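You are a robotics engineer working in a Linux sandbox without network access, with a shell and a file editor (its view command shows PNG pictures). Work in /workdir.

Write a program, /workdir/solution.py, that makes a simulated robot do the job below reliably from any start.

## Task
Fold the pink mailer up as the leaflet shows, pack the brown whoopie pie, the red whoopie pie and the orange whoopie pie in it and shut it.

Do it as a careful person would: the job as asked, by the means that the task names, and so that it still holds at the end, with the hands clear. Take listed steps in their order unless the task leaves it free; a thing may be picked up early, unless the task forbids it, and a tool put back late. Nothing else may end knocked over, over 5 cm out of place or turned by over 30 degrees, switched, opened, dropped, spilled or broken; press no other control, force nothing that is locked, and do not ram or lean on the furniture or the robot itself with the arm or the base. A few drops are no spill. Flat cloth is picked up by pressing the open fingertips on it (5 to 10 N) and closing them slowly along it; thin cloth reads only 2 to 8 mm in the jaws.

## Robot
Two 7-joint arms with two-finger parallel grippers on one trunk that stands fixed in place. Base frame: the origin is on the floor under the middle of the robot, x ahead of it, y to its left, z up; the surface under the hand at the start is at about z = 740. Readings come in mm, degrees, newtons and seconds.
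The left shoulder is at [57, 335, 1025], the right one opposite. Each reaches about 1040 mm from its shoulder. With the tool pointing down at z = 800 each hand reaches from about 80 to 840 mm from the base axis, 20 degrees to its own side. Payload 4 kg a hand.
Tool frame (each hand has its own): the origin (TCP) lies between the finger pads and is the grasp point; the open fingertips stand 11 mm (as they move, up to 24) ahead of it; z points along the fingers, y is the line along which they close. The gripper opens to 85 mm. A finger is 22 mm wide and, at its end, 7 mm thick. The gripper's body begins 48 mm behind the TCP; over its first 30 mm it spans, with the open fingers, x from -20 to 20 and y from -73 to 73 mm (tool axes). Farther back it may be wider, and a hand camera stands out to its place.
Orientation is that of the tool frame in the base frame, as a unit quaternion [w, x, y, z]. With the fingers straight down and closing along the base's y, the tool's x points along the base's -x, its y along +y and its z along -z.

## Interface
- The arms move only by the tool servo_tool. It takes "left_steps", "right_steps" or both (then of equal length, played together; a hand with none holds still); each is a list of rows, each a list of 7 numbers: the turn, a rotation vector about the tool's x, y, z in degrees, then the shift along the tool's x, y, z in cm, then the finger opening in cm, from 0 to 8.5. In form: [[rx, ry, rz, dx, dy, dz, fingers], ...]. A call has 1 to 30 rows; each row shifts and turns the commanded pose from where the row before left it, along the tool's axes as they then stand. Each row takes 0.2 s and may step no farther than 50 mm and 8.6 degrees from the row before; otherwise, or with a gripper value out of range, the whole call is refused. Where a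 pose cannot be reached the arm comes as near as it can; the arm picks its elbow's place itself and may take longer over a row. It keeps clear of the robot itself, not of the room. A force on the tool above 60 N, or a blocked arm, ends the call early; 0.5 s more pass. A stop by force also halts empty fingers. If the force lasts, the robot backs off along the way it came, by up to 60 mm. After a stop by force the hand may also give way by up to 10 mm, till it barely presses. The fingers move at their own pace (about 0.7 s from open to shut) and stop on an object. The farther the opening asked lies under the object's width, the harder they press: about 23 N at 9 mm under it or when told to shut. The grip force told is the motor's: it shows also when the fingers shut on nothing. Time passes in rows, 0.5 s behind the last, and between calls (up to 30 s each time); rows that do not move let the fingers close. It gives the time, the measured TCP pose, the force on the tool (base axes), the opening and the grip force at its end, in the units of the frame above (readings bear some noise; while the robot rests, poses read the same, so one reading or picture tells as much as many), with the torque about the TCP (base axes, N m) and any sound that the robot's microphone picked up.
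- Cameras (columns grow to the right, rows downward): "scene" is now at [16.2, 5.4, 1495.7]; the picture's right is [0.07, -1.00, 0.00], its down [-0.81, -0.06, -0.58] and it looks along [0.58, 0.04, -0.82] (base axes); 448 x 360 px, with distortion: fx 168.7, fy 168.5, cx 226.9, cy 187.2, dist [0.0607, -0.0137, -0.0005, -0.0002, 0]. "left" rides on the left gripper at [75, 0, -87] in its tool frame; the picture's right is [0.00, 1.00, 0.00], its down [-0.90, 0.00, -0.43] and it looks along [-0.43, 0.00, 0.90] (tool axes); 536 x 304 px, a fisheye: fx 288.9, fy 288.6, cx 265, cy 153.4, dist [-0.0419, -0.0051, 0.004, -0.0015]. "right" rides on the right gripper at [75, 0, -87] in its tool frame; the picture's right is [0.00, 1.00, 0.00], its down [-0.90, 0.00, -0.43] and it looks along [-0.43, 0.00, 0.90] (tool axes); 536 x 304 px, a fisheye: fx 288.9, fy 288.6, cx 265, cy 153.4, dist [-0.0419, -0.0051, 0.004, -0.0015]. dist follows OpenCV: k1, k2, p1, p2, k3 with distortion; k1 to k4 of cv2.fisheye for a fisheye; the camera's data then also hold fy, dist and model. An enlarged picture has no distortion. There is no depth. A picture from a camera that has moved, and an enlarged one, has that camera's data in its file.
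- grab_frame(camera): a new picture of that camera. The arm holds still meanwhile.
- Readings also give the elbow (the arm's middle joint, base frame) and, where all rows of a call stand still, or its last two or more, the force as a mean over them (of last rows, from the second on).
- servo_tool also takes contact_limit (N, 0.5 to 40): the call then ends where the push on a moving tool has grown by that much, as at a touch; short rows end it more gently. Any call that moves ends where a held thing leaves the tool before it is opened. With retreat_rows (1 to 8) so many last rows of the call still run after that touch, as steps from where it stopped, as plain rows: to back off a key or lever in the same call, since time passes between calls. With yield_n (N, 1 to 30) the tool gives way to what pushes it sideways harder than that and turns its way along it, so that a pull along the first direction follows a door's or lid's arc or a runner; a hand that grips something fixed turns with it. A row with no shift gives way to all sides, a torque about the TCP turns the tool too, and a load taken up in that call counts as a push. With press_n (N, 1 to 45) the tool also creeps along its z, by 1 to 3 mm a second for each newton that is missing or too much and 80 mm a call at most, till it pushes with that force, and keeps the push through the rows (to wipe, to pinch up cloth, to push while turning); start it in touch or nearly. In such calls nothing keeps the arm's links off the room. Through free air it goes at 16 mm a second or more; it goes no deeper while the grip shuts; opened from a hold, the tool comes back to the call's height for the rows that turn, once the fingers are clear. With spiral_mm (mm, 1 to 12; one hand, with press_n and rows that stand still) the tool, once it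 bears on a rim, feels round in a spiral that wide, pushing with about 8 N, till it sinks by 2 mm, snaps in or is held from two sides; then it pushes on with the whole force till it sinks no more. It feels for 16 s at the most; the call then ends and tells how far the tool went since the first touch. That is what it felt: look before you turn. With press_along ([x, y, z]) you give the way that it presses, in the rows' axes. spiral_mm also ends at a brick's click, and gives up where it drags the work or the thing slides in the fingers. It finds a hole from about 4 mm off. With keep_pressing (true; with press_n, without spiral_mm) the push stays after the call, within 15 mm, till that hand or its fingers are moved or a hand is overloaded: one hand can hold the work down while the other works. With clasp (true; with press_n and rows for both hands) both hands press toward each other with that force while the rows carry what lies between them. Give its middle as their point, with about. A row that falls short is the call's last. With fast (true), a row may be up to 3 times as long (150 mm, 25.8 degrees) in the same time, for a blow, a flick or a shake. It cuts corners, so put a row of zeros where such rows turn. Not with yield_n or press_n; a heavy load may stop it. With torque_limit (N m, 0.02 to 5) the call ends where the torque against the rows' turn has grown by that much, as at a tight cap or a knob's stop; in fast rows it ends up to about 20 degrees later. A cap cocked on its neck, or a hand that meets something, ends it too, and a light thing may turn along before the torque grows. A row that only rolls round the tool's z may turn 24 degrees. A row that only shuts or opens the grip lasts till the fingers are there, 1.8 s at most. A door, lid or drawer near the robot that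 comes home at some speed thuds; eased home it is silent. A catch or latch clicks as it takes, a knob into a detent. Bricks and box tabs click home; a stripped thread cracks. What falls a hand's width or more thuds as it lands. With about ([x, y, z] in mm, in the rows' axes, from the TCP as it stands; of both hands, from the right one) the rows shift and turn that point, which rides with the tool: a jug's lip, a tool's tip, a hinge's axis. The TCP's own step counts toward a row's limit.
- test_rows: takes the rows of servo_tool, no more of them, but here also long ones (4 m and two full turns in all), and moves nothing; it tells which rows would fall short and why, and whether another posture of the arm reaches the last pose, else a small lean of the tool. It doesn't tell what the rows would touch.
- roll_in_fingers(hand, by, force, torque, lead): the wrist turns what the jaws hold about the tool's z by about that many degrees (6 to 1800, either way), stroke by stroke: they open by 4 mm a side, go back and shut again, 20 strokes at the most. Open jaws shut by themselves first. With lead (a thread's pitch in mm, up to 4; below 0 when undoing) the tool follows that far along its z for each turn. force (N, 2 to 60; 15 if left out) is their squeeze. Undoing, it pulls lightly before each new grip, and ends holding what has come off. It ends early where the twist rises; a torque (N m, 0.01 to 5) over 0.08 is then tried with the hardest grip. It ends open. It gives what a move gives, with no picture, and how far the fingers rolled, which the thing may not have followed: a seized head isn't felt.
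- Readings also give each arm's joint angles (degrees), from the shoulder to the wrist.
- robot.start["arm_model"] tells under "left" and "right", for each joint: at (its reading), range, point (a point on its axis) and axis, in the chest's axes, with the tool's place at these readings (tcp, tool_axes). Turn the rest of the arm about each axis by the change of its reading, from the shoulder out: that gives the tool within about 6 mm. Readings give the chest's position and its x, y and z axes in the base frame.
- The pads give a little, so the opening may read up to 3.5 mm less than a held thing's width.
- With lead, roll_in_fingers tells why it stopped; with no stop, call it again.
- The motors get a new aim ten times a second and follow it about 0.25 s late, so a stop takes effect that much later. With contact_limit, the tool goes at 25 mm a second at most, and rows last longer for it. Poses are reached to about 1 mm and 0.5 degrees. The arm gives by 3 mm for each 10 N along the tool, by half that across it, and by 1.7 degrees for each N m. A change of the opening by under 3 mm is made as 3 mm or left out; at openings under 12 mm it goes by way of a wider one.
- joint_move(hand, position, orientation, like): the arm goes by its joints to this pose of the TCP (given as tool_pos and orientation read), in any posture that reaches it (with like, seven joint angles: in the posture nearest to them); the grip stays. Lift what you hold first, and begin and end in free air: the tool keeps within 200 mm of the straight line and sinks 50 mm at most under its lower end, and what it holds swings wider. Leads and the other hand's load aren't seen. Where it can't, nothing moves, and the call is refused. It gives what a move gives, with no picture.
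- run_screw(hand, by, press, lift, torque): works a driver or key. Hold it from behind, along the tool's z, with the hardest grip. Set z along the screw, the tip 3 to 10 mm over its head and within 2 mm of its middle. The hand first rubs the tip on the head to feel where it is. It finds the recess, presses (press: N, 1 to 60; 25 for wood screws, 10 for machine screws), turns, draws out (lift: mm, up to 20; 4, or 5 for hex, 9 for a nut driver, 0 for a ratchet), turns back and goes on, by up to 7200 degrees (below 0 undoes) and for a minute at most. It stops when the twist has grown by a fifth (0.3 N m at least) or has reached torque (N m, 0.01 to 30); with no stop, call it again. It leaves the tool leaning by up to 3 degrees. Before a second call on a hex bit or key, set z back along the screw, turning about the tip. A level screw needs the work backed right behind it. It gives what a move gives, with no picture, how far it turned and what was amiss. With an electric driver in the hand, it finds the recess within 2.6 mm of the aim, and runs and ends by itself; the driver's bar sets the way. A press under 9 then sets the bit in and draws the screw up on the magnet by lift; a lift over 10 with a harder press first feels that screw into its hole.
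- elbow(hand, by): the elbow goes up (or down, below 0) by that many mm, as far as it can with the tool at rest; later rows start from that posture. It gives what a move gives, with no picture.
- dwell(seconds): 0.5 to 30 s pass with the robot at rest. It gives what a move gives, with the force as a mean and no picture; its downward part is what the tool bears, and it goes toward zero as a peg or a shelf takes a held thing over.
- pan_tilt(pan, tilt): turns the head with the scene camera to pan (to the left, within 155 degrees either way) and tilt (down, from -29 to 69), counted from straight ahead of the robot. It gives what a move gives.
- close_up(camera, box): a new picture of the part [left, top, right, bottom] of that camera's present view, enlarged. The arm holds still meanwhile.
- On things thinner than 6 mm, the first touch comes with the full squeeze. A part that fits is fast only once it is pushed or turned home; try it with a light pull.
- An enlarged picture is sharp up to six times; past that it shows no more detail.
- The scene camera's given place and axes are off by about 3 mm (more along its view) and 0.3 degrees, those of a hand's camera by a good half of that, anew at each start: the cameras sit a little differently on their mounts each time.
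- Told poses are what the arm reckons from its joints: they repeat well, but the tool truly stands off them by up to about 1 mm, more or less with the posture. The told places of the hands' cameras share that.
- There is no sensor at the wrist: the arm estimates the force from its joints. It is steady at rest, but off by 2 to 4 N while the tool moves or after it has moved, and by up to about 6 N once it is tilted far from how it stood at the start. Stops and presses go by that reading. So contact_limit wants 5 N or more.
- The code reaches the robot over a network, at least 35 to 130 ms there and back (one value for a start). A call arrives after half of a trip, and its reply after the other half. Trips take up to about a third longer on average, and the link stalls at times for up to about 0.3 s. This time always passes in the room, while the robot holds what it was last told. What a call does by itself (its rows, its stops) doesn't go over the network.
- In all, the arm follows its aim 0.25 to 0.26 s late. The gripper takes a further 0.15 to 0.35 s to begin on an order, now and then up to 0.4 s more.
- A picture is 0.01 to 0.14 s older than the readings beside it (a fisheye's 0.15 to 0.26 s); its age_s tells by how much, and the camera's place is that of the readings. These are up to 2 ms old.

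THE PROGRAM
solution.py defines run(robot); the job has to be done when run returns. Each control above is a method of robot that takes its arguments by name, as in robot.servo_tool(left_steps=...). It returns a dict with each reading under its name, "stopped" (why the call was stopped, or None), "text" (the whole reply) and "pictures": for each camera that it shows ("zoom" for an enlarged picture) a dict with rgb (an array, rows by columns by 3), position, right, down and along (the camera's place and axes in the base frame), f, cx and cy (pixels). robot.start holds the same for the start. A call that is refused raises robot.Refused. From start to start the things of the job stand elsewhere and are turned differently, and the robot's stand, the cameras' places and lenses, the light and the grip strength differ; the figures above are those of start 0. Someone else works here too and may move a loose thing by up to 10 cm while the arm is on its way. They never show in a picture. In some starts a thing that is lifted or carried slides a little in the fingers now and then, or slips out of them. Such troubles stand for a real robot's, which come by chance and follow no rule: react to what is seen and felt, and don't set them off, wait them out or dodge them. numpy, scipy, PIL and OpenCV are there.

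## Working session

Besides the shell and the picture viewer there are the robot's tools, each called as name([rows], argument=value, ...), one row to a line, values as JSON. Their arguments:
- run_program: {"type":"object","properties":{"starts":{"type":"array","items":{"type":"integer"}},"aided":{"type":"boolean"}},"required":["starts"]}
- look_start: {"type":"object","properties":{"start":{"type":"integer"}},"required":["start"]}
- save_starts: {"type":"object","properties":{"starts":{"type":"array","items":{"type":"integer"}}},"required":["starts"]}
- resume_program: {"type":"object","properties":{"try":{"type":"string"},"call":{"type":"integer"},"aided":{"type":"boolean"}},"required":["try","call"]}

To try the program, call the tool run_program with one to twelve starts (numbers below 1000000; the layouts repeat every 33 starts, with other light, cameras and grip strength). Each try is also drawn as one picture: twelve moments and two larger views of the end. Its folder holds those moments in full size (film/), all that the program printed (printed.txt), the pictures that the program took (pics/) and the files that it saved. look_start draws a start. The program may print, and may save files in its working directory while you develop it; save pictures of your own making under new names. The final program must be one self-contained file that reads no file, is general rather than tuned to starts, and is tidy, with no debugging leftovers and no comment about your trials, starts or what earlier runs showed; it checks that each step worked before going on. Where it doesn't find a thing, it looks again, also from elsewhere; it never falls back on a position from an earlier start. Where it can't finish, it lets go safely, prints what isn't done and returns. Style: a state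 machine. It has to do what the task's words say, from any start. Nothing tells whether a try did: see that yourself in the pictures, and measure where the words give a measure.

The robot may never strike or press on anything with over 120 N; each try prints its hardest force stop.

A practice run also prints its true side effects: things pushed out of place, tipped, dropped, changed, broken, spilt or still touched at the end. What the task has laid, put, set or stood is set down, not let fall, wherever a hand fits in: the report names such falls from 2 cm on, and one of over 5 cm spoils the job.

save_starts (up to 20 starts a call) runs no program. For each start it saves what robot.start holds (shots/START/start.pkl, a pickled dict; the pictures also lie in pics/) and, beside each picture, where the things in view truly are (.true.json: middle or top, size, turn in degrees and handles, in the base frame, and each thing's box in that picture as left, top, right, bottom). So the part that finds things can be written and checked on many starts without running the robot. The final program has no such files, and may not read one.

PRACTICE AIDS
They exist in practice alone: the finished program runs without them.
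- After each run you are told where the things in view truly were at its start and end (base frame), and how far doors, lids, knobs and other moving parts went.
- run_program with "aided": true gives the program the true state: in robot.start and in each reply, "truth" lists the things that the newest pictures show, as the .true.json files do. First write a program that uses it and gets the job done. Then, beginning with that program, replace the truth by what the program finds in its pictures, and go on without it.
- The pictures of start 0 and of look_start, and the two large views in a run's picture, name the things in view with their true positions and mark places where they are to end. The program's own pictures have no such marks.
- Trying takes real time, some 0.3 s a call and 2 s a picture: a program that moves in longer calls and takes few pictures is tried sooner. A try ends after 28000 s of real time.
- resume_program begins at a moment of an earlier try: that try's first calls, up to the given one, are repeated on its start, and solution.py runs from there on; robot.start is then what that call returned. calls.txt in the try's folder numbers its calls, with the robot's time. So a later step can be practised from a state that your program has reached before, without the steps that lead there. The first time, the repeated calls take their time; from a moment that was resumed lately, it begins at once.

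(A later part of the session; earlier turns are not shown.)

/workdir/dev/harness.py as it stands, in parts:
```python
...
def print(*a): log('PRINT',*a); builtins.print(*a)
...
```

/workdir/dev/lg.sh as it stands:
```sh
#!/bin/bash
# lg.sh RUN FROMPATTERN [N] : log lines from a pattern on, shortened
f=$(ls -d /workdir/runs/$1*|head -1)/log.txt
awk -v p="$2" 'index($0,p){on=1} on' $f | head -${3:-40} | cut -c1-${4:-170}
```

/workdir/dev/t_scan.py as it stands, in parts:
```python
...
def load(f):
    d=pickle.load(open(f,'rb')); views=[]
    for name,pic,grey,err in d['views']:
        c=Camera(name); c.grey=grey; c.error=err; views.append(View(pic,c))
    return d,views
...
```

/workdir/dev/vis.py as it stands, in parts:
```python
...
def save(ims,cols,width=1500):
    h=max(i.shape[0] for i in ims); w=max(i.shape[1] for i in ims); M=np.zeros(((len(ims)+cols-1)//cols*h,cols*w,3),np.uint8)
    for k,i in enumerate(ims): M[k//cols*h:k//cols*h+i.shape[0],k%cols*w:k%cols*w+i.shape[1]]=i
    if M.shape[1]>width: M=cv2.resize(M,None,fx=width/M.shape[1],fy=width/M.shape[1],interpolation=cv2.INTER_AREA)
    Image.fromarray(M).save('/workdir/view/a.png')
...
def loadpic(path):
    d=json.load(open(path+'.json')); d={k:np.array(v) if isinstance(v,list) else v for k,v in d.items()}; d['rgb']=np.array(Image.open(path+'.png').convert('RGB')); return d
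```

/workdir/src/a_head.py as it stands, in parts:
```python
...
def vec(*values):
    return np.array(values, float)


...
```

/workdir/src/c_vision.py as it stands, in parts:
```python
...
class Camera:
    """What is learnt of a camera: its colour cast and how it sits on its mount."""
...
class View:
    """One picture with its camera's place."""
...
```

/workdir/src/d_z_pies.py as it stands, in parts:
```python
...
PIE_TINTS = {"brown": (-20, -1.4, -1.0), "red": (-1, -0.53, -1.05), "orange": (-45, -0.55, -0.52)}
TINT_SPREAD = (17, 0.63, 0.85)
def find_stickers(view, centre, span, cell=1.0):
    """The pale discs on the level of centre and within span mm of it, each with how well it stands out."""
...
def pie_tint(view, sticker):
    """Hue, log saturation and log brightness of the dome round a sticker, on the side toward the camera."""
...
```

run_program(starts=[91,61,39,37,48,54], aided=true)

```text
start 91: the program ran to its end; ended at 813 s after 478 calls; force stops 0; side effects: none; picture: runs/068_start91/film.png
truly, at the start (base frame, mm): pink mailer middle [624.0, -106.0, 742.0], turned -115.0 degrees; brown whoopie pie middle [512.0, 154.0, 767.0], turned -20.0 degrees; pink mailer inside top [628.0, -108.0, 743.0], turned -115.0 degrees; red whoopie pie middle [595.0, 146.0, 768.0], turned -6.0 degrees; orange whoopie pie middle [679.0, 139.0, 769.0], turned 8.0 degrees; pink mailer right wall top middle [554.0, -255.0, 742.0], turned to -0.0 degrees (shut 90.0, open 0.0); pink mailer right inner wall middle [541.0, -284.0, 742.0], turned to -0.0 degrees (shut 90.0, open 0.0); pink mailer right outer wall middle [568.0, -226.0, 742.0], turned to -0.0 degrees (shut 90.0, open 0.0); pink mailer right front ear middle [501.0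, -183.0, 742.0], turned to -0.0 degrees (shut 90.0, open 0.0); serving board middle [596.0, 146.0, 747.0], turned -6.0 degrees; pink mailer right back ear middle [644.0, -251.0, 742.0], turned to -0.0 degrees (shut 90.0, open 0.0); pink mailer front wall middle [552.0, -72.0, 742.0], turned to 0.1 degrees (shut 90.0, open 0.0); pink mailer right lid wing middle [721.0, -277.0, 742.0], turned to -0.0 degrees (shut 90.0, open 0.0); pink mailer left front ear middle [605.0, 38.0, 742.0], turned to -0.0 degrees (shut 90.0, open 0.0); pink mailer back wall middle [697.0, -141.0, 742.0], turned to -0.1 degrees (shut 90.0, open 0.0); berry cream round middle [671.0, 378.0, 750.0], turned 90.0 degrees
truly, at the end (base frame, mm): pink mailer middle [505.0, -176.0, 741.0], turned -94.0 degrees; pink mailer inside top [509.0, -176.0, 743.0], turned -94.0 degrees; pink mailer right wall top middle [498.0, -276.0, 799.0], turned to 90.8 degrees (shut 90.0, open 0.0); pink mailer right front ear middle [469.0, -274.0, 769.0], turned to 89.4 degrees (shut 90.0, open 0.0); pink mailer right outer wall middle [498.0, -279.0, 771.0], turned to 89.5 degrees (shut 90.0, open 0.0); pink mailer right lid wing middle [500.0, -267.0, 776.0], turned to 93.1 degrees (shut 90.0, open 0.0); pink mailer right inner wall middle [498.0, -272.0, 771.0], turned to 88.5 degrees (shut 90.0, open 0.0); pink mailer lid middle [505.0, -176.0, 798.0], turned to 91.3 degrees (shut 90.0, open 0.0); pink mailer front wall middle [453.0, -172.0, 770.0], turned to 89.5 degrees (shut 90.0, open 0.0); pink mailer tuck flap middle [456.0, -173.0, 770.0], turned to 88.3 degrees (shut 90.0, open 0.0); pink mailer back wall middle [556.0, -179.0, 771.0], turned to 90.9 degrees (shut 90.0, open 0.0); berry cream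 round middle [671.0, 378.0, 750.0], turned 90.0 degrees; vanilla cream round middle [672.0, 462.0, 750.0], turned 90.0 degrees; pink mailer left wall top middle [512.0, -76.0, 800.0], turned to 88.5 degrees (shut 90.0, open 0.0); pink mailer left lid wing middle [512.0, -85.0, 777.0], turned to 93.3 degrees (shut 90.0, open 0.0); pink mailer left front ear middle [483.0, -74.0, 769.0], turned to 89.4 degrees (shut 90.0, open 0.0)
truly, parts that move: pink mailer right wall top turns from 90 (shut) to 0 (open) degrees: -0 at the start, -0 to 99.3 on the way, 90.8 at the end; pink mailer right inner wall turns from 90 (shut) to 0 (open) degrees: -0 at the start, -0 to 109.2 on the way, 88.5 at the end; pink mailer right outer wall turns from 90 (shut) to 0 (open) degrees: -0 at the start, -0 to 90.4 on the way, 89.5 at the end; pink mailer right front ear turns from 90 (shut) to 0 (open) degrees: -0 at the start, -67.6 to 149.6 on the way, 89.4 at the end; pink mailer right back ear turns from 90 (shut) to 0 (open) degrees: -0 at the start, -73.6 to 147.3 on the way, 89.4 at the end; pink mailer front wall turns from 90 (shut) to 0 (open) degrees: 0.1 at the start, -2.6 to 157.7 on the way, 89.5 at the end; pink mailer right lid wing turns from 90 (shut) to 0 (open) degrees: -0 at the start, -0 to 157.4 on the way, 93.1 at the end; pink mailer left front ear turns from 90 (shut) to 0 (open) degrees: -0 at the start, -67.6 to 148.1 on the way, 89.4 at the end
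The mailer is folded up, packed and shut.

start 61: the program ran to its end; ended at 904 s after 515 calls; force stops 0; side effects: none; picture: runs/068_start61/film.png
truly, at the start (base frame, mm): pink mailer middle [617.0, -139.0, 741.0], turned -121.0 degrees; brown whoopie pie middle [752.0, 138.0, 766.0], turned 93.0 degrees; pink mailer inside top [620.0, -141.0, 743.0], turned -121.0 degrees; red whoopie pie middle [728.0, 218.0, 766.0], turned 107.0 degrees; orange whoopie pie middle [704.0, 299.0, 766.0], turned 121.0 degrees; pink mailer right front ear middle [486.0, -203.0, 741.0], turned to -0.0 degrees (shut 90.0, open 0.0); pink mailer front wall middle [548.0, -98.0, 741.0], turned to 0.0 degrees (shut 90.0, open 0.0); pink mailer right outer wall middle [549.0, -253.0, 741.0], turned to -0.0 degrees (shut 90.0, open 0.0); pink mailer right wall top middle [532.0, -280.0, 741.0], turned to -0.0 degrees (shut 90.0, open 0.0); pink mailer right inner wall middle [516.0, -307.0, 741.0], turned to -0.0 degrees (shut 90.0, open 0.0); pink mailer left front ear middle [612.0, 7.0, 741.0], turned to -0.0 degrees (shut 90.0, open 0.0); serving board middle [728.0, 218.0, 745.0], turned 107.0 degrees; pink mailer right back ear middle [622.0, -285.0, 741.0], turned to 0.0 degrees (shut 90.0, open 0.0); pink mailer left inner wall middle [718.0, 29.0, 741.0], turned to -0.0 degrees (shut 90.0, open 0.0); pink mailer left wall top middle [701.0, 2.0, 741.0], turned to -0.0 degrees (shut 90.0, open 0.0); pink mailer back wall middle [686.0, -180.0, 741.0], turned to -0.0 degrees (shut 90.0, open 0.0)
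truly, at the end (base frame, mm): pink mailer middle [582.0, -178.0, 741.0], turned -94.0 degrees; pink mailer inside top [586.0, -178.0, 743.0], turned -94.0 degrees; pink mailer right wall top middle [576.0, -278.0, 799.0], turned to 92.2 degrees (shut 90.0, open 0.0); pink mailer right front ear middle [546.0, -276.0, 769.0], turned to 89.4 degrees (shut 90.0, open 0.0); pink mailer right outer wall middle [575.0, -281.0, 771.0], turned to 89.5 degrees (shut 90.0, open 0.0); pink mailer right lid wing middle [577.0, -269.0, 777.0], turned to 93.3 degrees (shut 90.0, open 0.0); pink mailer right inner wall middle [576.0, -274.0, 771.0], turned to 87.1 degrees (shut 90.0, open 0.0); pink mailer front wall middle [530.0, -175.0, 770.0], turned to 89.6 degrees (shut 90.0, open 0.0); pink mailer tuck flap middle [533.0, -175.0, 770.0], turned to 88.2 degrees (shut 90.0, open 0.0); pink mailer lid middle [583.0, -178.0, 798.0], turned to 91.3 degrees (shut 90.0, open 0.0); pink mailer back wall middle [633.0, -181.0, 771.0], turned to 90.8 degrees (shut 90.0, open 0.0)
truly, parts that move: pink mailer right front ear turns from 90 (shut) to 0 (open) degrees: -0 at the start, -62.3 to 149.2 on the way, 89.4 at the end; pink mailer front wall turns from 90 (shut) to 0 (open) degrees: 0 at the start, -2.4 to 156 on the way, 89.6 at the end; pink mailer right outer wall turns from 90 (shut) to 0 (open) degrees: -0 at the start, -0 to 90.4 on the way, 89.5 at the end; pink mailer right wall top turns from 90 (shut) to 0 (open) degrees: -0 at the start, -0 to 99.3 on the way, 92.2 at the end; pink mailer right inner wall turns from 90 (shut) to 0 (open) degrees: -0 at the start, -0 to 108.8 on the way, 87.1 at the end; pink mailer left front ear turns from 90 (shut) to 0 (open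) degrees: -0 at the start, -62.3 to 148.9 on the way, 89.4 at the end; pink mailer right back ear turns from 90 (shut) to 0 (open) degrees: 0 at the start, -71.9 to 145.5 on the way, 89.4 at the end; pink mailer left inner wall turns from 90 (shut) to 0 (open) degrees: -0 at the start, -0 to 109.5 on the way, 92.6 at the end
Could not pack the brown pie: the brown pie is not to be seen
Could not pack the brown pie: the pie is not in the fingers
Could not pack the brown pie: the brown pie is not to be seen
The mailer is folded up, packed and shut.

start 39: the program ran to its end; ended at 852 s after 476 calls; force stops 0; side effects: none; picture: runs/068_start39/film.png
truly, at the start (base frame, mm): pink mailer middle [507.0, -260.0, 742.0], turned 113.0 degrees; brown whoopie pie middle [700.0, 186.0, 766.0], turned -130.0 degrees; pink mailer inside top [504.0, -261.0, 743.0], turned 113.0 degrees; red whoopie pie middle [663.0, 111.0, 766.0], turned -116.0 degrees; orange whoopie pie middle [626.0, 35.0, 766.0], turned -102.0 degrees; serving board middle [663.0, 111.0, 745.0], turned -116.0 degrees; berry cream round middle [670.0, 328.0, 750.0], turned 90.0 degrees; pink mailer back wall middle [433.0, -292.0, 742.0], turned to -0.1 degrees (shut 90.0, open 0.0); pink mailer lid middle [361.0, -323.0, 742.0], turned to -0.1 degrees (shut 90.0, open 0.0); pink mailer left back ear middle [484.0, -404.0, 742.0], turned to 0.0 degrees (shut 90.0, open 0.0); pink mailer right inner wall middle [429.0, -80.0, 742.0], turned to -0.0 degrees (shut 90.0, open 0.0); vanilla cream round middle [671.0, 412.0, 750.0], turned 90.0 degrees; pink mailer left lid wing middle [406.0, -427.0, 742.0], turned to -0.0 degrees (shut 90.0, open 0.0); vanilla cream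 round middle [754.0, 328.0, 750.0], turned 90.0 degrees; pink mailer left outer wall middle [560.0, -381.0, 742.0], turned to -0.1 degrees (shut 90.0, open 0.0); pink mailer right back ear middle [386.0, -179.0, 742.0], turned to -0.0 degrees (shut 90.0, open 0.0)
truly, at the end (base frame, mm): pink mailer middle [509.0, -239.0, 741.0], turned -94.0 degrees; pink mailer inside top [513.0, -239.0, 743.0], turned -94.0 degrees; pink mailer right wall top middle [502.0, -339.0, 800.0], turned to 88.8 degrees (shut 90.0, open 0.0); pink mailer right lid wing middle [504.0, -329.0, 777.0], turned to 94.7 degrees (shut 90.0, open 0.0); pink mailer right outer wall middle [502.0, -342.0, 771.0], turned to 89.5 degrees (shut 90.0, open 0.0); pink mailer right inner wall middle [503.0, -335.0, 771.0], turned to 90.5 degrees (shut 90.0, open 0.0); pink mailer lid middle [510.0, -239.0, 798.0], turned to 91.1 degrees (shut 90.0, open 0.0); pink mailer front wall middle [458.0, -235.0, 770.0], turned to 89.6 degrees (shut 90.0, open 0.0); pink mailer tuck flap middle [461.0, -236.0, 771.0], turned to 88.5 degrees (shut 90.0, open 0.0); pink mailer back wall middle [560.0, -243.0, 771.0], turned to 90.8 degrees (shut 90.0, open 0.0); pink mailer left wall top middle [516.0, -139.0, 800.0], turned to 81.9 degrees (shut 90.0, open 0.0); pink mailer left lid wing middle [517.0, -149.0, 777.0], turned to 93.7 degrees (shut 90.0, open 0.0); pink mailer left front ear middle [487.0, -137.0, 769.0], turned to 89.4 degrees (shut 90.0, open 0.0); pink mailer left inner wall middle [516.0, -143.0, 772.0], turned to 97.3 degrees (shut 90.0, open 0.0); pink mailer left outer wall middle [516.0, -136.0, 771.0], turned to 89.6 degrees (shut 90.0, open 0.0); vanilla cream round middle [671.0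, 412.0, 750.0], turned 90.0 degrees
truly, parts that move: pink mailer back wall turns from 90 (shut) to 0 (open) degrees: -0.1 at the start, -0.3 to 159.3 on the way, 90.8 at the end; pink mailer lid turns from 90 (shut) to 0 (open) degrees: -0.1 at the start, -49.6 to 91.1 on the way, 91.1 at the end; pink mailer left back ear turns from 90 (shut) to 0 (open) degrees: 0 at the start, -72.9 to 145.4 on the way, 89.5 at the end; pink mailer right inner wall turns from 90 (shut) to 0 (open) degrees: -0 at the start, -0 to 109.8 on the way, 90.5 at the end; pink mailer left lid wing turns from 90 (shut) to 0 (open) degrees: -0 at the start, -0 to 157.9 on the way, 93.7 at the end; pink mailer left outer wall turns from 90 (shut) to 0 (open) degrees: -0.1 at the start, -0.1 to 90.4 on the way, 89.6 at the end; pink mailer right back ear turns from 90 (shut) to 0 (open) degrees: -0 at the start, -72.9 to 147.7 on the way, 89.4 at the end; pink mailer front wall turns from 90 (shut) to 0 (open) degrees: -0 at the start, -2.7 to 157.3 on the way, 89.6 at the end
The mailer is folded up, packed and shut.

start 37: the program ran to its end; ended at 812 s after 458 calls; force stops 0; side effects: none; picture: runs/068_start37/film.png
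truly, at the start (base frame, mm): pink mailer middle [575.0, -121.0, 742.0], turned -96.0 degrees; brown whoopie pie middle [496.0, 225.0, 766.0], turned -40.0 degrees; pink mailer inside top [579.0, -122.0, 743.0], turned -96.0 degrees; red whoopie pie middle [572.0, 188.0, 766.0], turned -26.0 degrees; orange whoopie pie middle [647.0, 151.0, 766.0], turned -12.0 degrees; pink mailer right front ear middle [483.0, -234.0, 742.0], turned to -0.0 degrees (shut 90.0, open 0.0); pink mailer front wall middle [495.0, -113.0, 742.0], turned to -0.0 degrees (shut 90.0, open 0.0); pink mailer right outer wall middle [561.0, -253.0, 742.0], turned to 0.0 degrees (shut 90.0, open 0.0); pink mailer right wall top middle [557.0, -285.0, 742.0], turned to -0.0 degrees (shut 90.0, open 0.0); pink mailer right inner wall middle [554.0, -316.0, 742.0], turned to -0.0 degrees (shut 90.0, open 0.0); pink mailer right back ear middle [640.0, -251.0, 742.0], turned to -0.0 degrees (shut 90.0, open 0.0); pink mailer back wall middle [655.0, -130.0, 742.0], turned to -0.0 degrees (shut 90.0, open 0.0); pink mailer left front ear middle [509.0, 9.0, 742.0], turned to -0.0 degrees (shut 90.0, open 0.0); pink mailer left outer wall middle [589.0, 11.0, 742.0], turned to 0.0 degrees (shut 90.0, open 0.0); pink mailer right lid wing middle [722.0, -250.0, 742.0], turned to -0.0 degrees (shut 90.0, open 0.0); pink mailer lid middle [733.0, -138.0, 742.0], turned to -0.0 degrees (shut 90.0, open 0.0)
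truly, at the end (base frame, mm): pink mailer middle [502.0, -176.0, 741.0], turned -95.0 degrees; pink mailer inside top [506.0, -177.0, 743.0], turned -95.0 degrees; pink mailer right wall top middle [492.0, -276.0, 799.0], turned to 93.3 degrees (shut 90.0, open 0.0); pink mailer right outer wall middle [492.0, -279.0, 771.0], turned to 89.5 degrees (shut 90.0, open 0.0); pink mailer right lid wing middle [494.0, -267.0, 776.0], turned to 92.2 degrees (shut 90.0, open 0.0); pink mailer right inner wall middle [493.0, -272.0, 771.0], turned to 86.0 degrees (shut 90.0, open 0.0); pink mailer lid middle [502.0, -176.0, 797.0], turned to 91.5 degrees (shut 90.0, open 0.0); pink mailer front wall middle [450.0, -171.0, 770.0], turned to 89.4 degrees (shut 90.0, open 0.0); pink mailer tuck flap middle [453.0, -172.0, 769.0], turned to 88.0 degrees (shut 90.0, open 0.0); pink mailer back wall middle [552.0, -181.0, 771.0], turned to 91.0 degrees (shut 90.0, open 0.0); serving board middle [572.0, 188.0, 745.0], turned -26.0 degrees; pink mailer left wall top middle [511.0, -77.0, 800.0], turned to 85.9 degrees (shut 90.0, open 0.0); pink mailer left lid wing middle [512.0, -86.0, 776.0], turned to 92.9 degrees (shut 90.0, open 0.0); pink mailer left front ear middle [482.0, -74.0, 769.0], turned to 89.4 degrees (shut 90.0, open 0.0)
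truly, parts that move: pink mailer right front ear turns from 90 (shut) to 0 (open) degrees: -0 at the start, -68 to 148 on the way, 89.4 at the end; pink mailer front wall turns from 90 (shut) to 0 (open) degrees: -0 at the start, -2.5 to 157.8 on the way, 89.4 at the end; pink mailer right outer wall turns from 90 (shut) to 0 (open) degrees: 0 at the start, 0 to 90.4 on the way, 89.5 at the end; pink mailer right wall top turns from 90 (shut) to 0 (open) degrees: -0 at the start, -0 to 99.4 on the way, 93.3 at the end; pink mailer right inner wall turns from 90 (shut) to 0 (open) degrees: -0 at the start, -0 to 108.8 on the way, 86 at the end; pink mailer right back ear turns from 90 (shut) to 0 (open) degrees: -0 at the start, -72.6 to 146.2 on the way, 89.5 at the end; pink mailer back wall turns from 90 (shut) to 0 (open) degrees: -0 at the start, -0.2 to 159.2 on the way, 91 at the end; pink mailer left front ear turns from 90 (shut) to 0 (open) degrees: -0 at the start, -68 to 147.2 on the way, 89.4 at the end
The mailer is folded up, packed and shut.

start 48: the program ran to its end; ended at 689 s after 375 calls; force stops 0; side effects: none; picture: runs/068_start48/film.png
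truly, at the start (base frame, mm): pink mailer middle [647.0, -191.0, 742.0], turned 163.0 degrees; brown whoopie pie middle [713.0, 123.0, 766.0], turned 123.0 degrees; pink mailer inside top [646.0, -195.0, 743.0], turned 163.0 degrees; red whoopie pie middle [651.0, 181.0, 766.0], turned 137.0 degrees; orange whoopie pie middle [590.0, 238.0, 766.0], turned 151.0 degrees; pink mailer right inner wall middle [459.0, -135.0, 742.0], turned to 0.0 degrees (shut 90.0, open 0.0); pink mailer right wall top middle [489.0, -144.0, 742.0], turned to -0.0 degrees (shut 90.0, open 0.0); pink mailer right outer wall middle [520.0, -153.0, 742.0], turned to -0.1 degrees (shut 90.0, open 0.0); pink mailer right back ear middle [508.0, -232.0, 742.0], turned to -0.0 degrees (shut 90.0, open 0.0); pink mailer right lid wing middle [493.0, -312.0, 742.0], turned to -0.0 degrees (shut 90.0, open 0.0); pink mailer right front ear middle [553.0, -80.0, 742.0], turned to -0.0 degrees (shut 90.0, open 0.0); serving board middle [651.0, 181.0, 745.0], turned 137.0 degrees; pink mailer back wall middle [624.0, -268.0, 742.0], turned to -0.1 degrees (shut 90.0, open 0.0); berry cream round middle [670.0, 428.0, 750.0], turned 90.0 degrees; pink mailer lid middle [602.0, -344.0, 742.0], turned to -0.0 degrees (shut 90.0, open 0.0); pink mailer front wall middle [670.0, -114.0, 742.0], turned to -0.0 degrees (shut 90.0, open 0.0)
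truly, at the end (base frame, mm): pink mailer middle [508.0, -178.0, 741.0], turned -92.0 degrees; brown whoopie pie middle [713.0, 123.0, 766.0], turned 123.0 degrees; pink mailer inside top [512.0, -178.0, 743.0], turned -92.0 degrees; red whoopie pie middle [651.0, 181.0, 766.0], turned 137.0 degrees; orange whoopie pie middle [590.0, 238.0, 766.0], turned 151.0 degrees; pink mailer right wall top middle [504.0, -278.0, 799.0], turned to 91.6 degrees (shut 90.0, open 0.0); pink mailer right lid wing middle [574.0, -294.0, 846.0], turned to 0.6 degrees (shut 90.0, open 0.0); pink mailer right outer wall middle [504.0, -282.0, 771.0], turned to 89.5 degrees (shut 90.0, open 0.0); pink mailer right inner wall middle [504.0, -274.0, 771.0], turned to 87.6 degrees (shut 90.0, open 0.0); pink mailer tuck flap middle [606.0, -182.0, 916.0], turned to 0.9 degrees (shut 90.0, open 0.0); pink mailer front wall middle [456.0, -176.0, 770.0], turned to 89.2 degrees (shut 90.0, open 0.0); pink mailer lid middle [579.0, -181.0, 846.0], turned to -20.8 degrees (shut 90.0, open 0.0); pink mailer back wall middle [560.0, -180.0, 771.0], turned to 89.1 degrees (shut 90.0, open 0.0); berry cream round middle [670.0, 428.0, 750.0], turned 90.0 degrees; vanilla cream round middle [671.0, 512.0, 750.0], turned 90.0 degrees; pink mailer left wall top middle [512.0, -78.0, 800.0], turned to 88.4 degrees (shut 90.0, open 0.0)
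truly, parts that move: pink mailer right inner wall turns from 90 (shut) to 0 (open) degrees: 0 at the start, 0 to 108 on the way, 87.6 at the end; pink mailer right wall top turns from 90 (shut) to 0 (open) degrees: -0 at the start, -0 to 99.4 on the way, 91.6 at the end; pink mailer right outer wall turns from 90 (shut) to 0 (open) degrees: -0.1 at the start, -0.1 to 90.4 on the way, 89.5 at the end; pink mailer right back ear turns from 90 (shut) to 0 (open) degrees: -0 at the start, -72.4 to 146.3 on the way, 89.4 at the end; pink mailer right lid wing turns from 90 (shut) to 0 (open) degrees: -0 at the start, -0 to 0.8 on the way, 0.6 at the end; pink mailer right front ear turns from 90 (shut) to 0 (open) degrees: -0 at the start, -65.4 to 150 on the way, 89.4 at the end; pink mailer back wall turns from 90 (shut) to 0 (open) degrees: -0.1 at the start, -0.2 to 159.2 on the way, 89.1 at the end; pink mailer lid turns from 90 (shut) to 0 (open) degrees: -0 at the start, -42.2 to 10.3 on the way, -20.8 at the end
Could not pack the brown pie: the brown pie is not to be seen
Could not pack the brown pie: the brown pie is not to be seen
Could not pack the brown pie: the brown pie is not to be seen
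Could not pack the brown pie: the brown pie is not to be seen
Not done: pack the brown pie; pack the red pie; pack the orange pie; turn the left wing in; turn the right wing in; crease the flap; lower the lid; tuck the flap in; press the lid shut

start 54: the program ran to its end; ended at 765 s after 440 calls; force stops 0; side effects: none; picture: runs/068_start54/film.png
truly, at the start (base frame, mm): pink mailer middle [610.0, -155.0, 741.0], turned -87.0 degrees; brown whoopie pie middle [695.0, 242.0, 766.0], turned -26.0 degrees; pink mailer inside top [614.0, -154.0, 743.0], turned -87.0 degrees; red whoopie pie middle [777.0, 224.0, 766.0], turned -12.0 degrees; orange whoopie pie middle [859.0, 206.0, 766.0], turned 2.0 degrees; pink mailer front wall middle [530.0, -159.0, 741.0], turned to 0.0 degrees (shut 90.0, open 0.0); pink mailer right front ear middle [538.0, -281.0, 741.0], turned to -0.0 degrees (shut 90.0, open 0.0); pink mailer left front ear middle [525.0, -37.0, 741.0], turned to -0.0 degrees (shut 90.0, open 0.0); pink mailer right outer wall middle [618.0, -287.0, 741.0], turned to -0.0 degrees (shut 90.0, open 0.0); pink mailer left outer wall middle [603.0, -22.0, 741.0], turned to -0.0 degrees (shut 90.0, open 0.0); pink mailer back wall middle [691.0, -150.0, 741.0], turned to -0.0 degrees (shut 90.0, open 0.0); pink mailer right wall top middle [619.0, -319.0, 741.0], turned to -0.0 degrees (shut 90.0, open 0.0); pink mailer left wall top middle [601.0, 10.0, 741.0], turned to -0.0 degrees (shut 90.0, open 0.0); pink mailer right back ear middle [696.0, -272.0, 741.0], turned to 0.0 degrees (shut 90.0, open 0.0); pink mailer right inner wall middle [621.0, -351.0, 741.0], turned to -0.0 degrees (shut 90.0, open 0.0); pink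 mailer left back ear middle [683.0, -28.0, 741.0], turned to 0.0 degrees (shut 90.0, open 0.0)
truly, at the end (base frame, mm): pink mailer middle [532.0, -172.0, 741.0], turned -93.0 degrees; pink mailer inside top [536.0, -172.0, 743.0], turned -93.0 degrees; pink mailer right wall top middle [526.0, -272.0, 800.0], turned to 89.8 degrees (shut 90.0, open 0.0); pink mailer right outer wall middle [526.0, -276.0, 771.0], turned to 89.5 degrees (shut 90.0, open 0.0); pink mailer right lid wing middle [528.0, -263.0, 776.0], turned to 93.5 degrees (shut 90.0, open 0.0); pink mailer right inner wall middle [527.0, -268.0, 771.0], turned to 89.5 degrees (shut 90.0, open 0.0); pink mailer front wall middle [480.0, -169.0, 770.0], turned to 89.5 degrees (shut 90.0, open 0.0); pink mailer tuck flap middle [483.0, -170.0, 770.0], turned to 88.1 degrees (shut 90.0, open 0.0); pink mailer lid middle [532.0, -172.0, 797.0], turned to 91.4 degrees (shut 90.0, open 0.0); pink mailer back wall middle [583.0, -175.0, 771.0], turned to 91.0 degrees (shut 90.0, open 0.0)
truly, parts that move: pink mailer front wall turns from 90 (shut) to 0 (open) degrees: 0 at the start, -2.5 to 157.8 on the way, 89.5 at the end; pink mailer right front ear turns from 90 (shut) to 0 (open) degrees: -0 at the start, -68.1 to 147.7 on the way, 89.4 at the end; pink mailer left front ear turns from 90 (shut) to 0 (open) degrees: -0 at the start, -68.1 to 147.1 on the way, 89.4 at the end; pink mailer right outer wall turns from 90 (shut) to 0 (open) degrees: -0 at the start, -0 to 90.4 on the way, 89.5 at the end; pink mailer left outer wall turns from 90 (shut) to 0 (open) degrees: -0 at the start, -0 to 90.4 on the way, 89.5 at the end; pink mailer back wall turns from 90 (shut) to 0 (open) degrees: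 -0 at the start, -0.3 to 159 on the way, 91 at the end; pink mailer right wall top turns from 90 (shut) to 0 (open) degrees: -0 at the start, -0 to 99.3 on the way, 89.8 at the end; pink mailer left wall top turns from 90 (shut) to 0 (open) degrees: -0 at the start, -0 to 98.6 on the way, 87.7 at the end
The mailer is folded up, packed and shut.
```

```bash
cd /workdir; dev/lg.sh 068_start48 "pack the brown" 9 150; dev/lg.sh 068_start61 "pack the brown" 24 170; python3 - <<'E'
import sys; sys.path.insert(0,'dev')
from vis import *
for run in('068_start48','068_start61'):
    d=pickle.load(open(sorted(glob.glob(f'runs/{run}/state_*brown*'))[0],'rb')); n0=d['n']
    cam={k:Camera(k) for k in d['cams']}
    for k in cam: cam[k].grey,cam[k].error=d['cams'][k]
    names=[l.split()[3] for l in open(f'runs/{run}/calls.txt') if l[0].isdigit()]
    pics=sorted(glob.glob(f'runs/{run}/pics/*.png'))
    t0=float([l for l in open(f'runs/{run}/calls.txt') if l.startswith('%d '%n0)][0].split()[1])
    print(run,n0,t0,json.load(open(pics[-1][:-4]+'.json')).keys())
E
```

```text
307 t572 == pack the brown pie
   313 t579 home_in_on_pie ['brown']  
PRINT Could not pack the brown pie: the brown pie is not to be seen
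   321 t594 withdraw []  
321 t594 == pack the brown pie
   324 t594 look 509 -178 -92.8 mv 0 err 0.7 -0.5 -0.5 Rt 85/92
   326 packed_pies [] truth []
   331 t610 home_in_on_pie ['brown']  
PRINT Could not pack the brown pie: the brown pie is not to be seen
291 t528 == pack the brown pie
   297 t534 home_in_on_pie ['brown']  
PRINT Could not pack the brown pie: the brown pie is not to be seen
   305 t549 withdraw []  
305 t549 == pack the brown pie
   308 t549 look 585 -174 -91.0 mv 0 err 1.3 -0.1 0.2 Rt 81/93
   310 packed_pies [] truth []
   319 home_in_on_pie brown [749.8 138.7 784.1] err [-2.2  0.7 -1.4]
   call 321 servo_tool ['stopped in row 2 (left hand): the held thing left the tool; the commanded pose is now the measured one']
PRINT Could not pack the brown pie: the pie is not in the fingers
   329 t588 withdraw []  
329 t588 == pack the brown pie
   332 t588 look 585 -174 -90.9 mv 0 err 1.3 -0.2 0.2 Rt 81/93
   334 packed_pies [] truth []
   339 t604 home_in_on_pie ['brown']  
PRINT Could not pack the brown pie: the brown pie is not to be seen
   347 t618 withdraw []  
347 t618 == pack the brown pie
   350 t618 look 585 -174 -91.0 mv 0 err 1.2 -0.1 0.2 Rt 81/93
   352 packed_pies [] truth []
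   361 home_in_on_pie brown [752.3 139.3 782.8] err [ 0.3  1.3 -2.7]
   call 362 servo_tool ['stopped in row 6 (left hand): the held thing left the tool; the commanded pose is now the measured one']
   369 packed_pies [array([-27.3,  17.5])] truth [array([-27.5,  19.3])]
   375 t660 look 585 -174 -90.9 mv 0 err 1.2 0.0 0.3 Rt 81/93
068_start48 307 572.4 dict_keys(['position', 'right', 'down', 'along', 'f', 'cx', 'cy', 'fy', 'dist', 'model', 'age_s'])
068_start61 291 528.6 dict_keys(['position', 'right', 'down', 'along', 'f', 'cx', 'cy', 'fy', 'dist', 'model', 'age_s'])
```

```bash
cd /workdir && cat >> dev/vis.py <<'E'
def views_by_call(run):
    d=glob.glob(f'/workdir/runs/{run}*')[0]; ns=[int(l.split()[0]) for l in open(d+'/calls.txt') if l[0].isdigit() and l.split()[3] in('grab_frame','close_up')]
    pics=sorted((f for f in glob.glob(d+'/pics/*.png') if not f.split('/')[-1].startswith('000')),key=lambda f:int(f.split('/')[-1].split('_')[0])); assert len(ns)==len(pics),(len(ns),len(pics))
    D=pickle.load(open(sorted(glob.glob(d+'/state_*'))[-1],'rb')); cam={k:Camera(k) for k in D['cams']}
    for k in cam: cam[k].grey,cam[k].error=D['cams'][k]
    F=dict(zip(ns,pics))
    return lambda n:View(loadpic(F[n][:-4]),cam[F[n].split('_')[-1][:-4].replace('zoom','scene')]),F
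E
python3 - <<'E'
import sys; sys.path.insert(0,'dev')
from vis import *
ims=[]
for run,ns,c in(('068_start48',(313,331),(713,123)),('068_start61',(297,339,315),(752,138))):
    V,F=views_by_call(run)
    for n in ns:
        v=V(n); ims.append(v.picture['rgb']); print(run,n,v.camera.grey)
        for p,sc in find_stickers(v,vec(*c,785.5),140): t=pie_tint(v,p); print('  ',p[:2],'%.2f'%sc,t,(t-PIE_TINTS['brown'])/TINT_SPREAD)
save(ims[::2],3,1500)
E
```

```text
068_start48 313 [173.56 171.4  163.84]
   [876. -41.] 0.64 [26.53 -2.72 -0.58] [ 2.74 -2.1   0.5 ]
   [712. 125.] 1.22 [-10.98  -1.88  -1.2 ] [ 0.53 -0.76 -0.24]
   [652. 181.] 2.12 [ 0.   -1.14 -1.34] [ 1.18  0.41 -0.4 ]
068_start48 331 [173.56 171.4  163.84]
   [712. 125.] 1.26 [-7.57 -1.88 -1.21] [ 0.73 -0.75 -0.25]
   [651. 181.] 1.98 [ 0.   -1.   -1.31] [ 1.18  0.63 -0.37]
068_start61 297 [197.6  203.96 206.56]
   [750. 137.] 1.37 [-8.74 -1.76 -1.07] [ 0.66 -0.57 -0.08]
   [676. 162.] 1.14 [ 0.   -6.91 -3.91] [ 1.18 -8.74 -3.43]
   [726. 215.] 1.45 [ 2.32 -0.7  -1.12] [ 1.31  1.11 -0.15]
   [653. 301.] 1.70 [ 0.   -4.54 -0.73] [ 1.18 -4.98  0.32]
   [703. 301.] 0.89 [-45.77  -0.59  -0.52] [-1.52  1.28  0.56]
068_start61 339 [197.6  203.96 206.56]
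   [752. 138.] 1.32 [-10.36  -1.77  -1.09] [ 0.57 -0.59 -0.1 ]
   [676. 165.] 1.08 [ 0.   -6.91 -3.91] [ 1.18 -8.74 -3.43]
   [728. 216.] 1.46 [ 2.32 -0.7  -1.15] [ 1.31  1.11 -0.18]
   [653. 301.] 1.73 [ 0.  -6.3 -0.7] [ 1.18 -7.78  0.35]
   [704. 301.] 1.07 [-45.76  -0.55  -0.54] [-1.52  1.34  0.54]
068_start61 315 [197.6  203.96 206.56]
   [750. 139.] 1.34 [-8.76 -1.74 -1.08] [ 0.66 -0.55 -0.1 ]
   [679. 142.] 1.12 [ 0.   -6.91 -3.91] [ 1.18 -8.74 -3.43]
   [727. 216.] 1.44 [ 1.84 -0.69 -1.17] [ 1.28  1.12 -0.2 ]
   [656. 301.] 1.58 [-30.81  -2.23  -0.73] [-0.64 -1.32  0.31]
   [702. 301.] 1.16 [-44.9   -0.55  -0.55] [-1.46  1.35  0.53]
```

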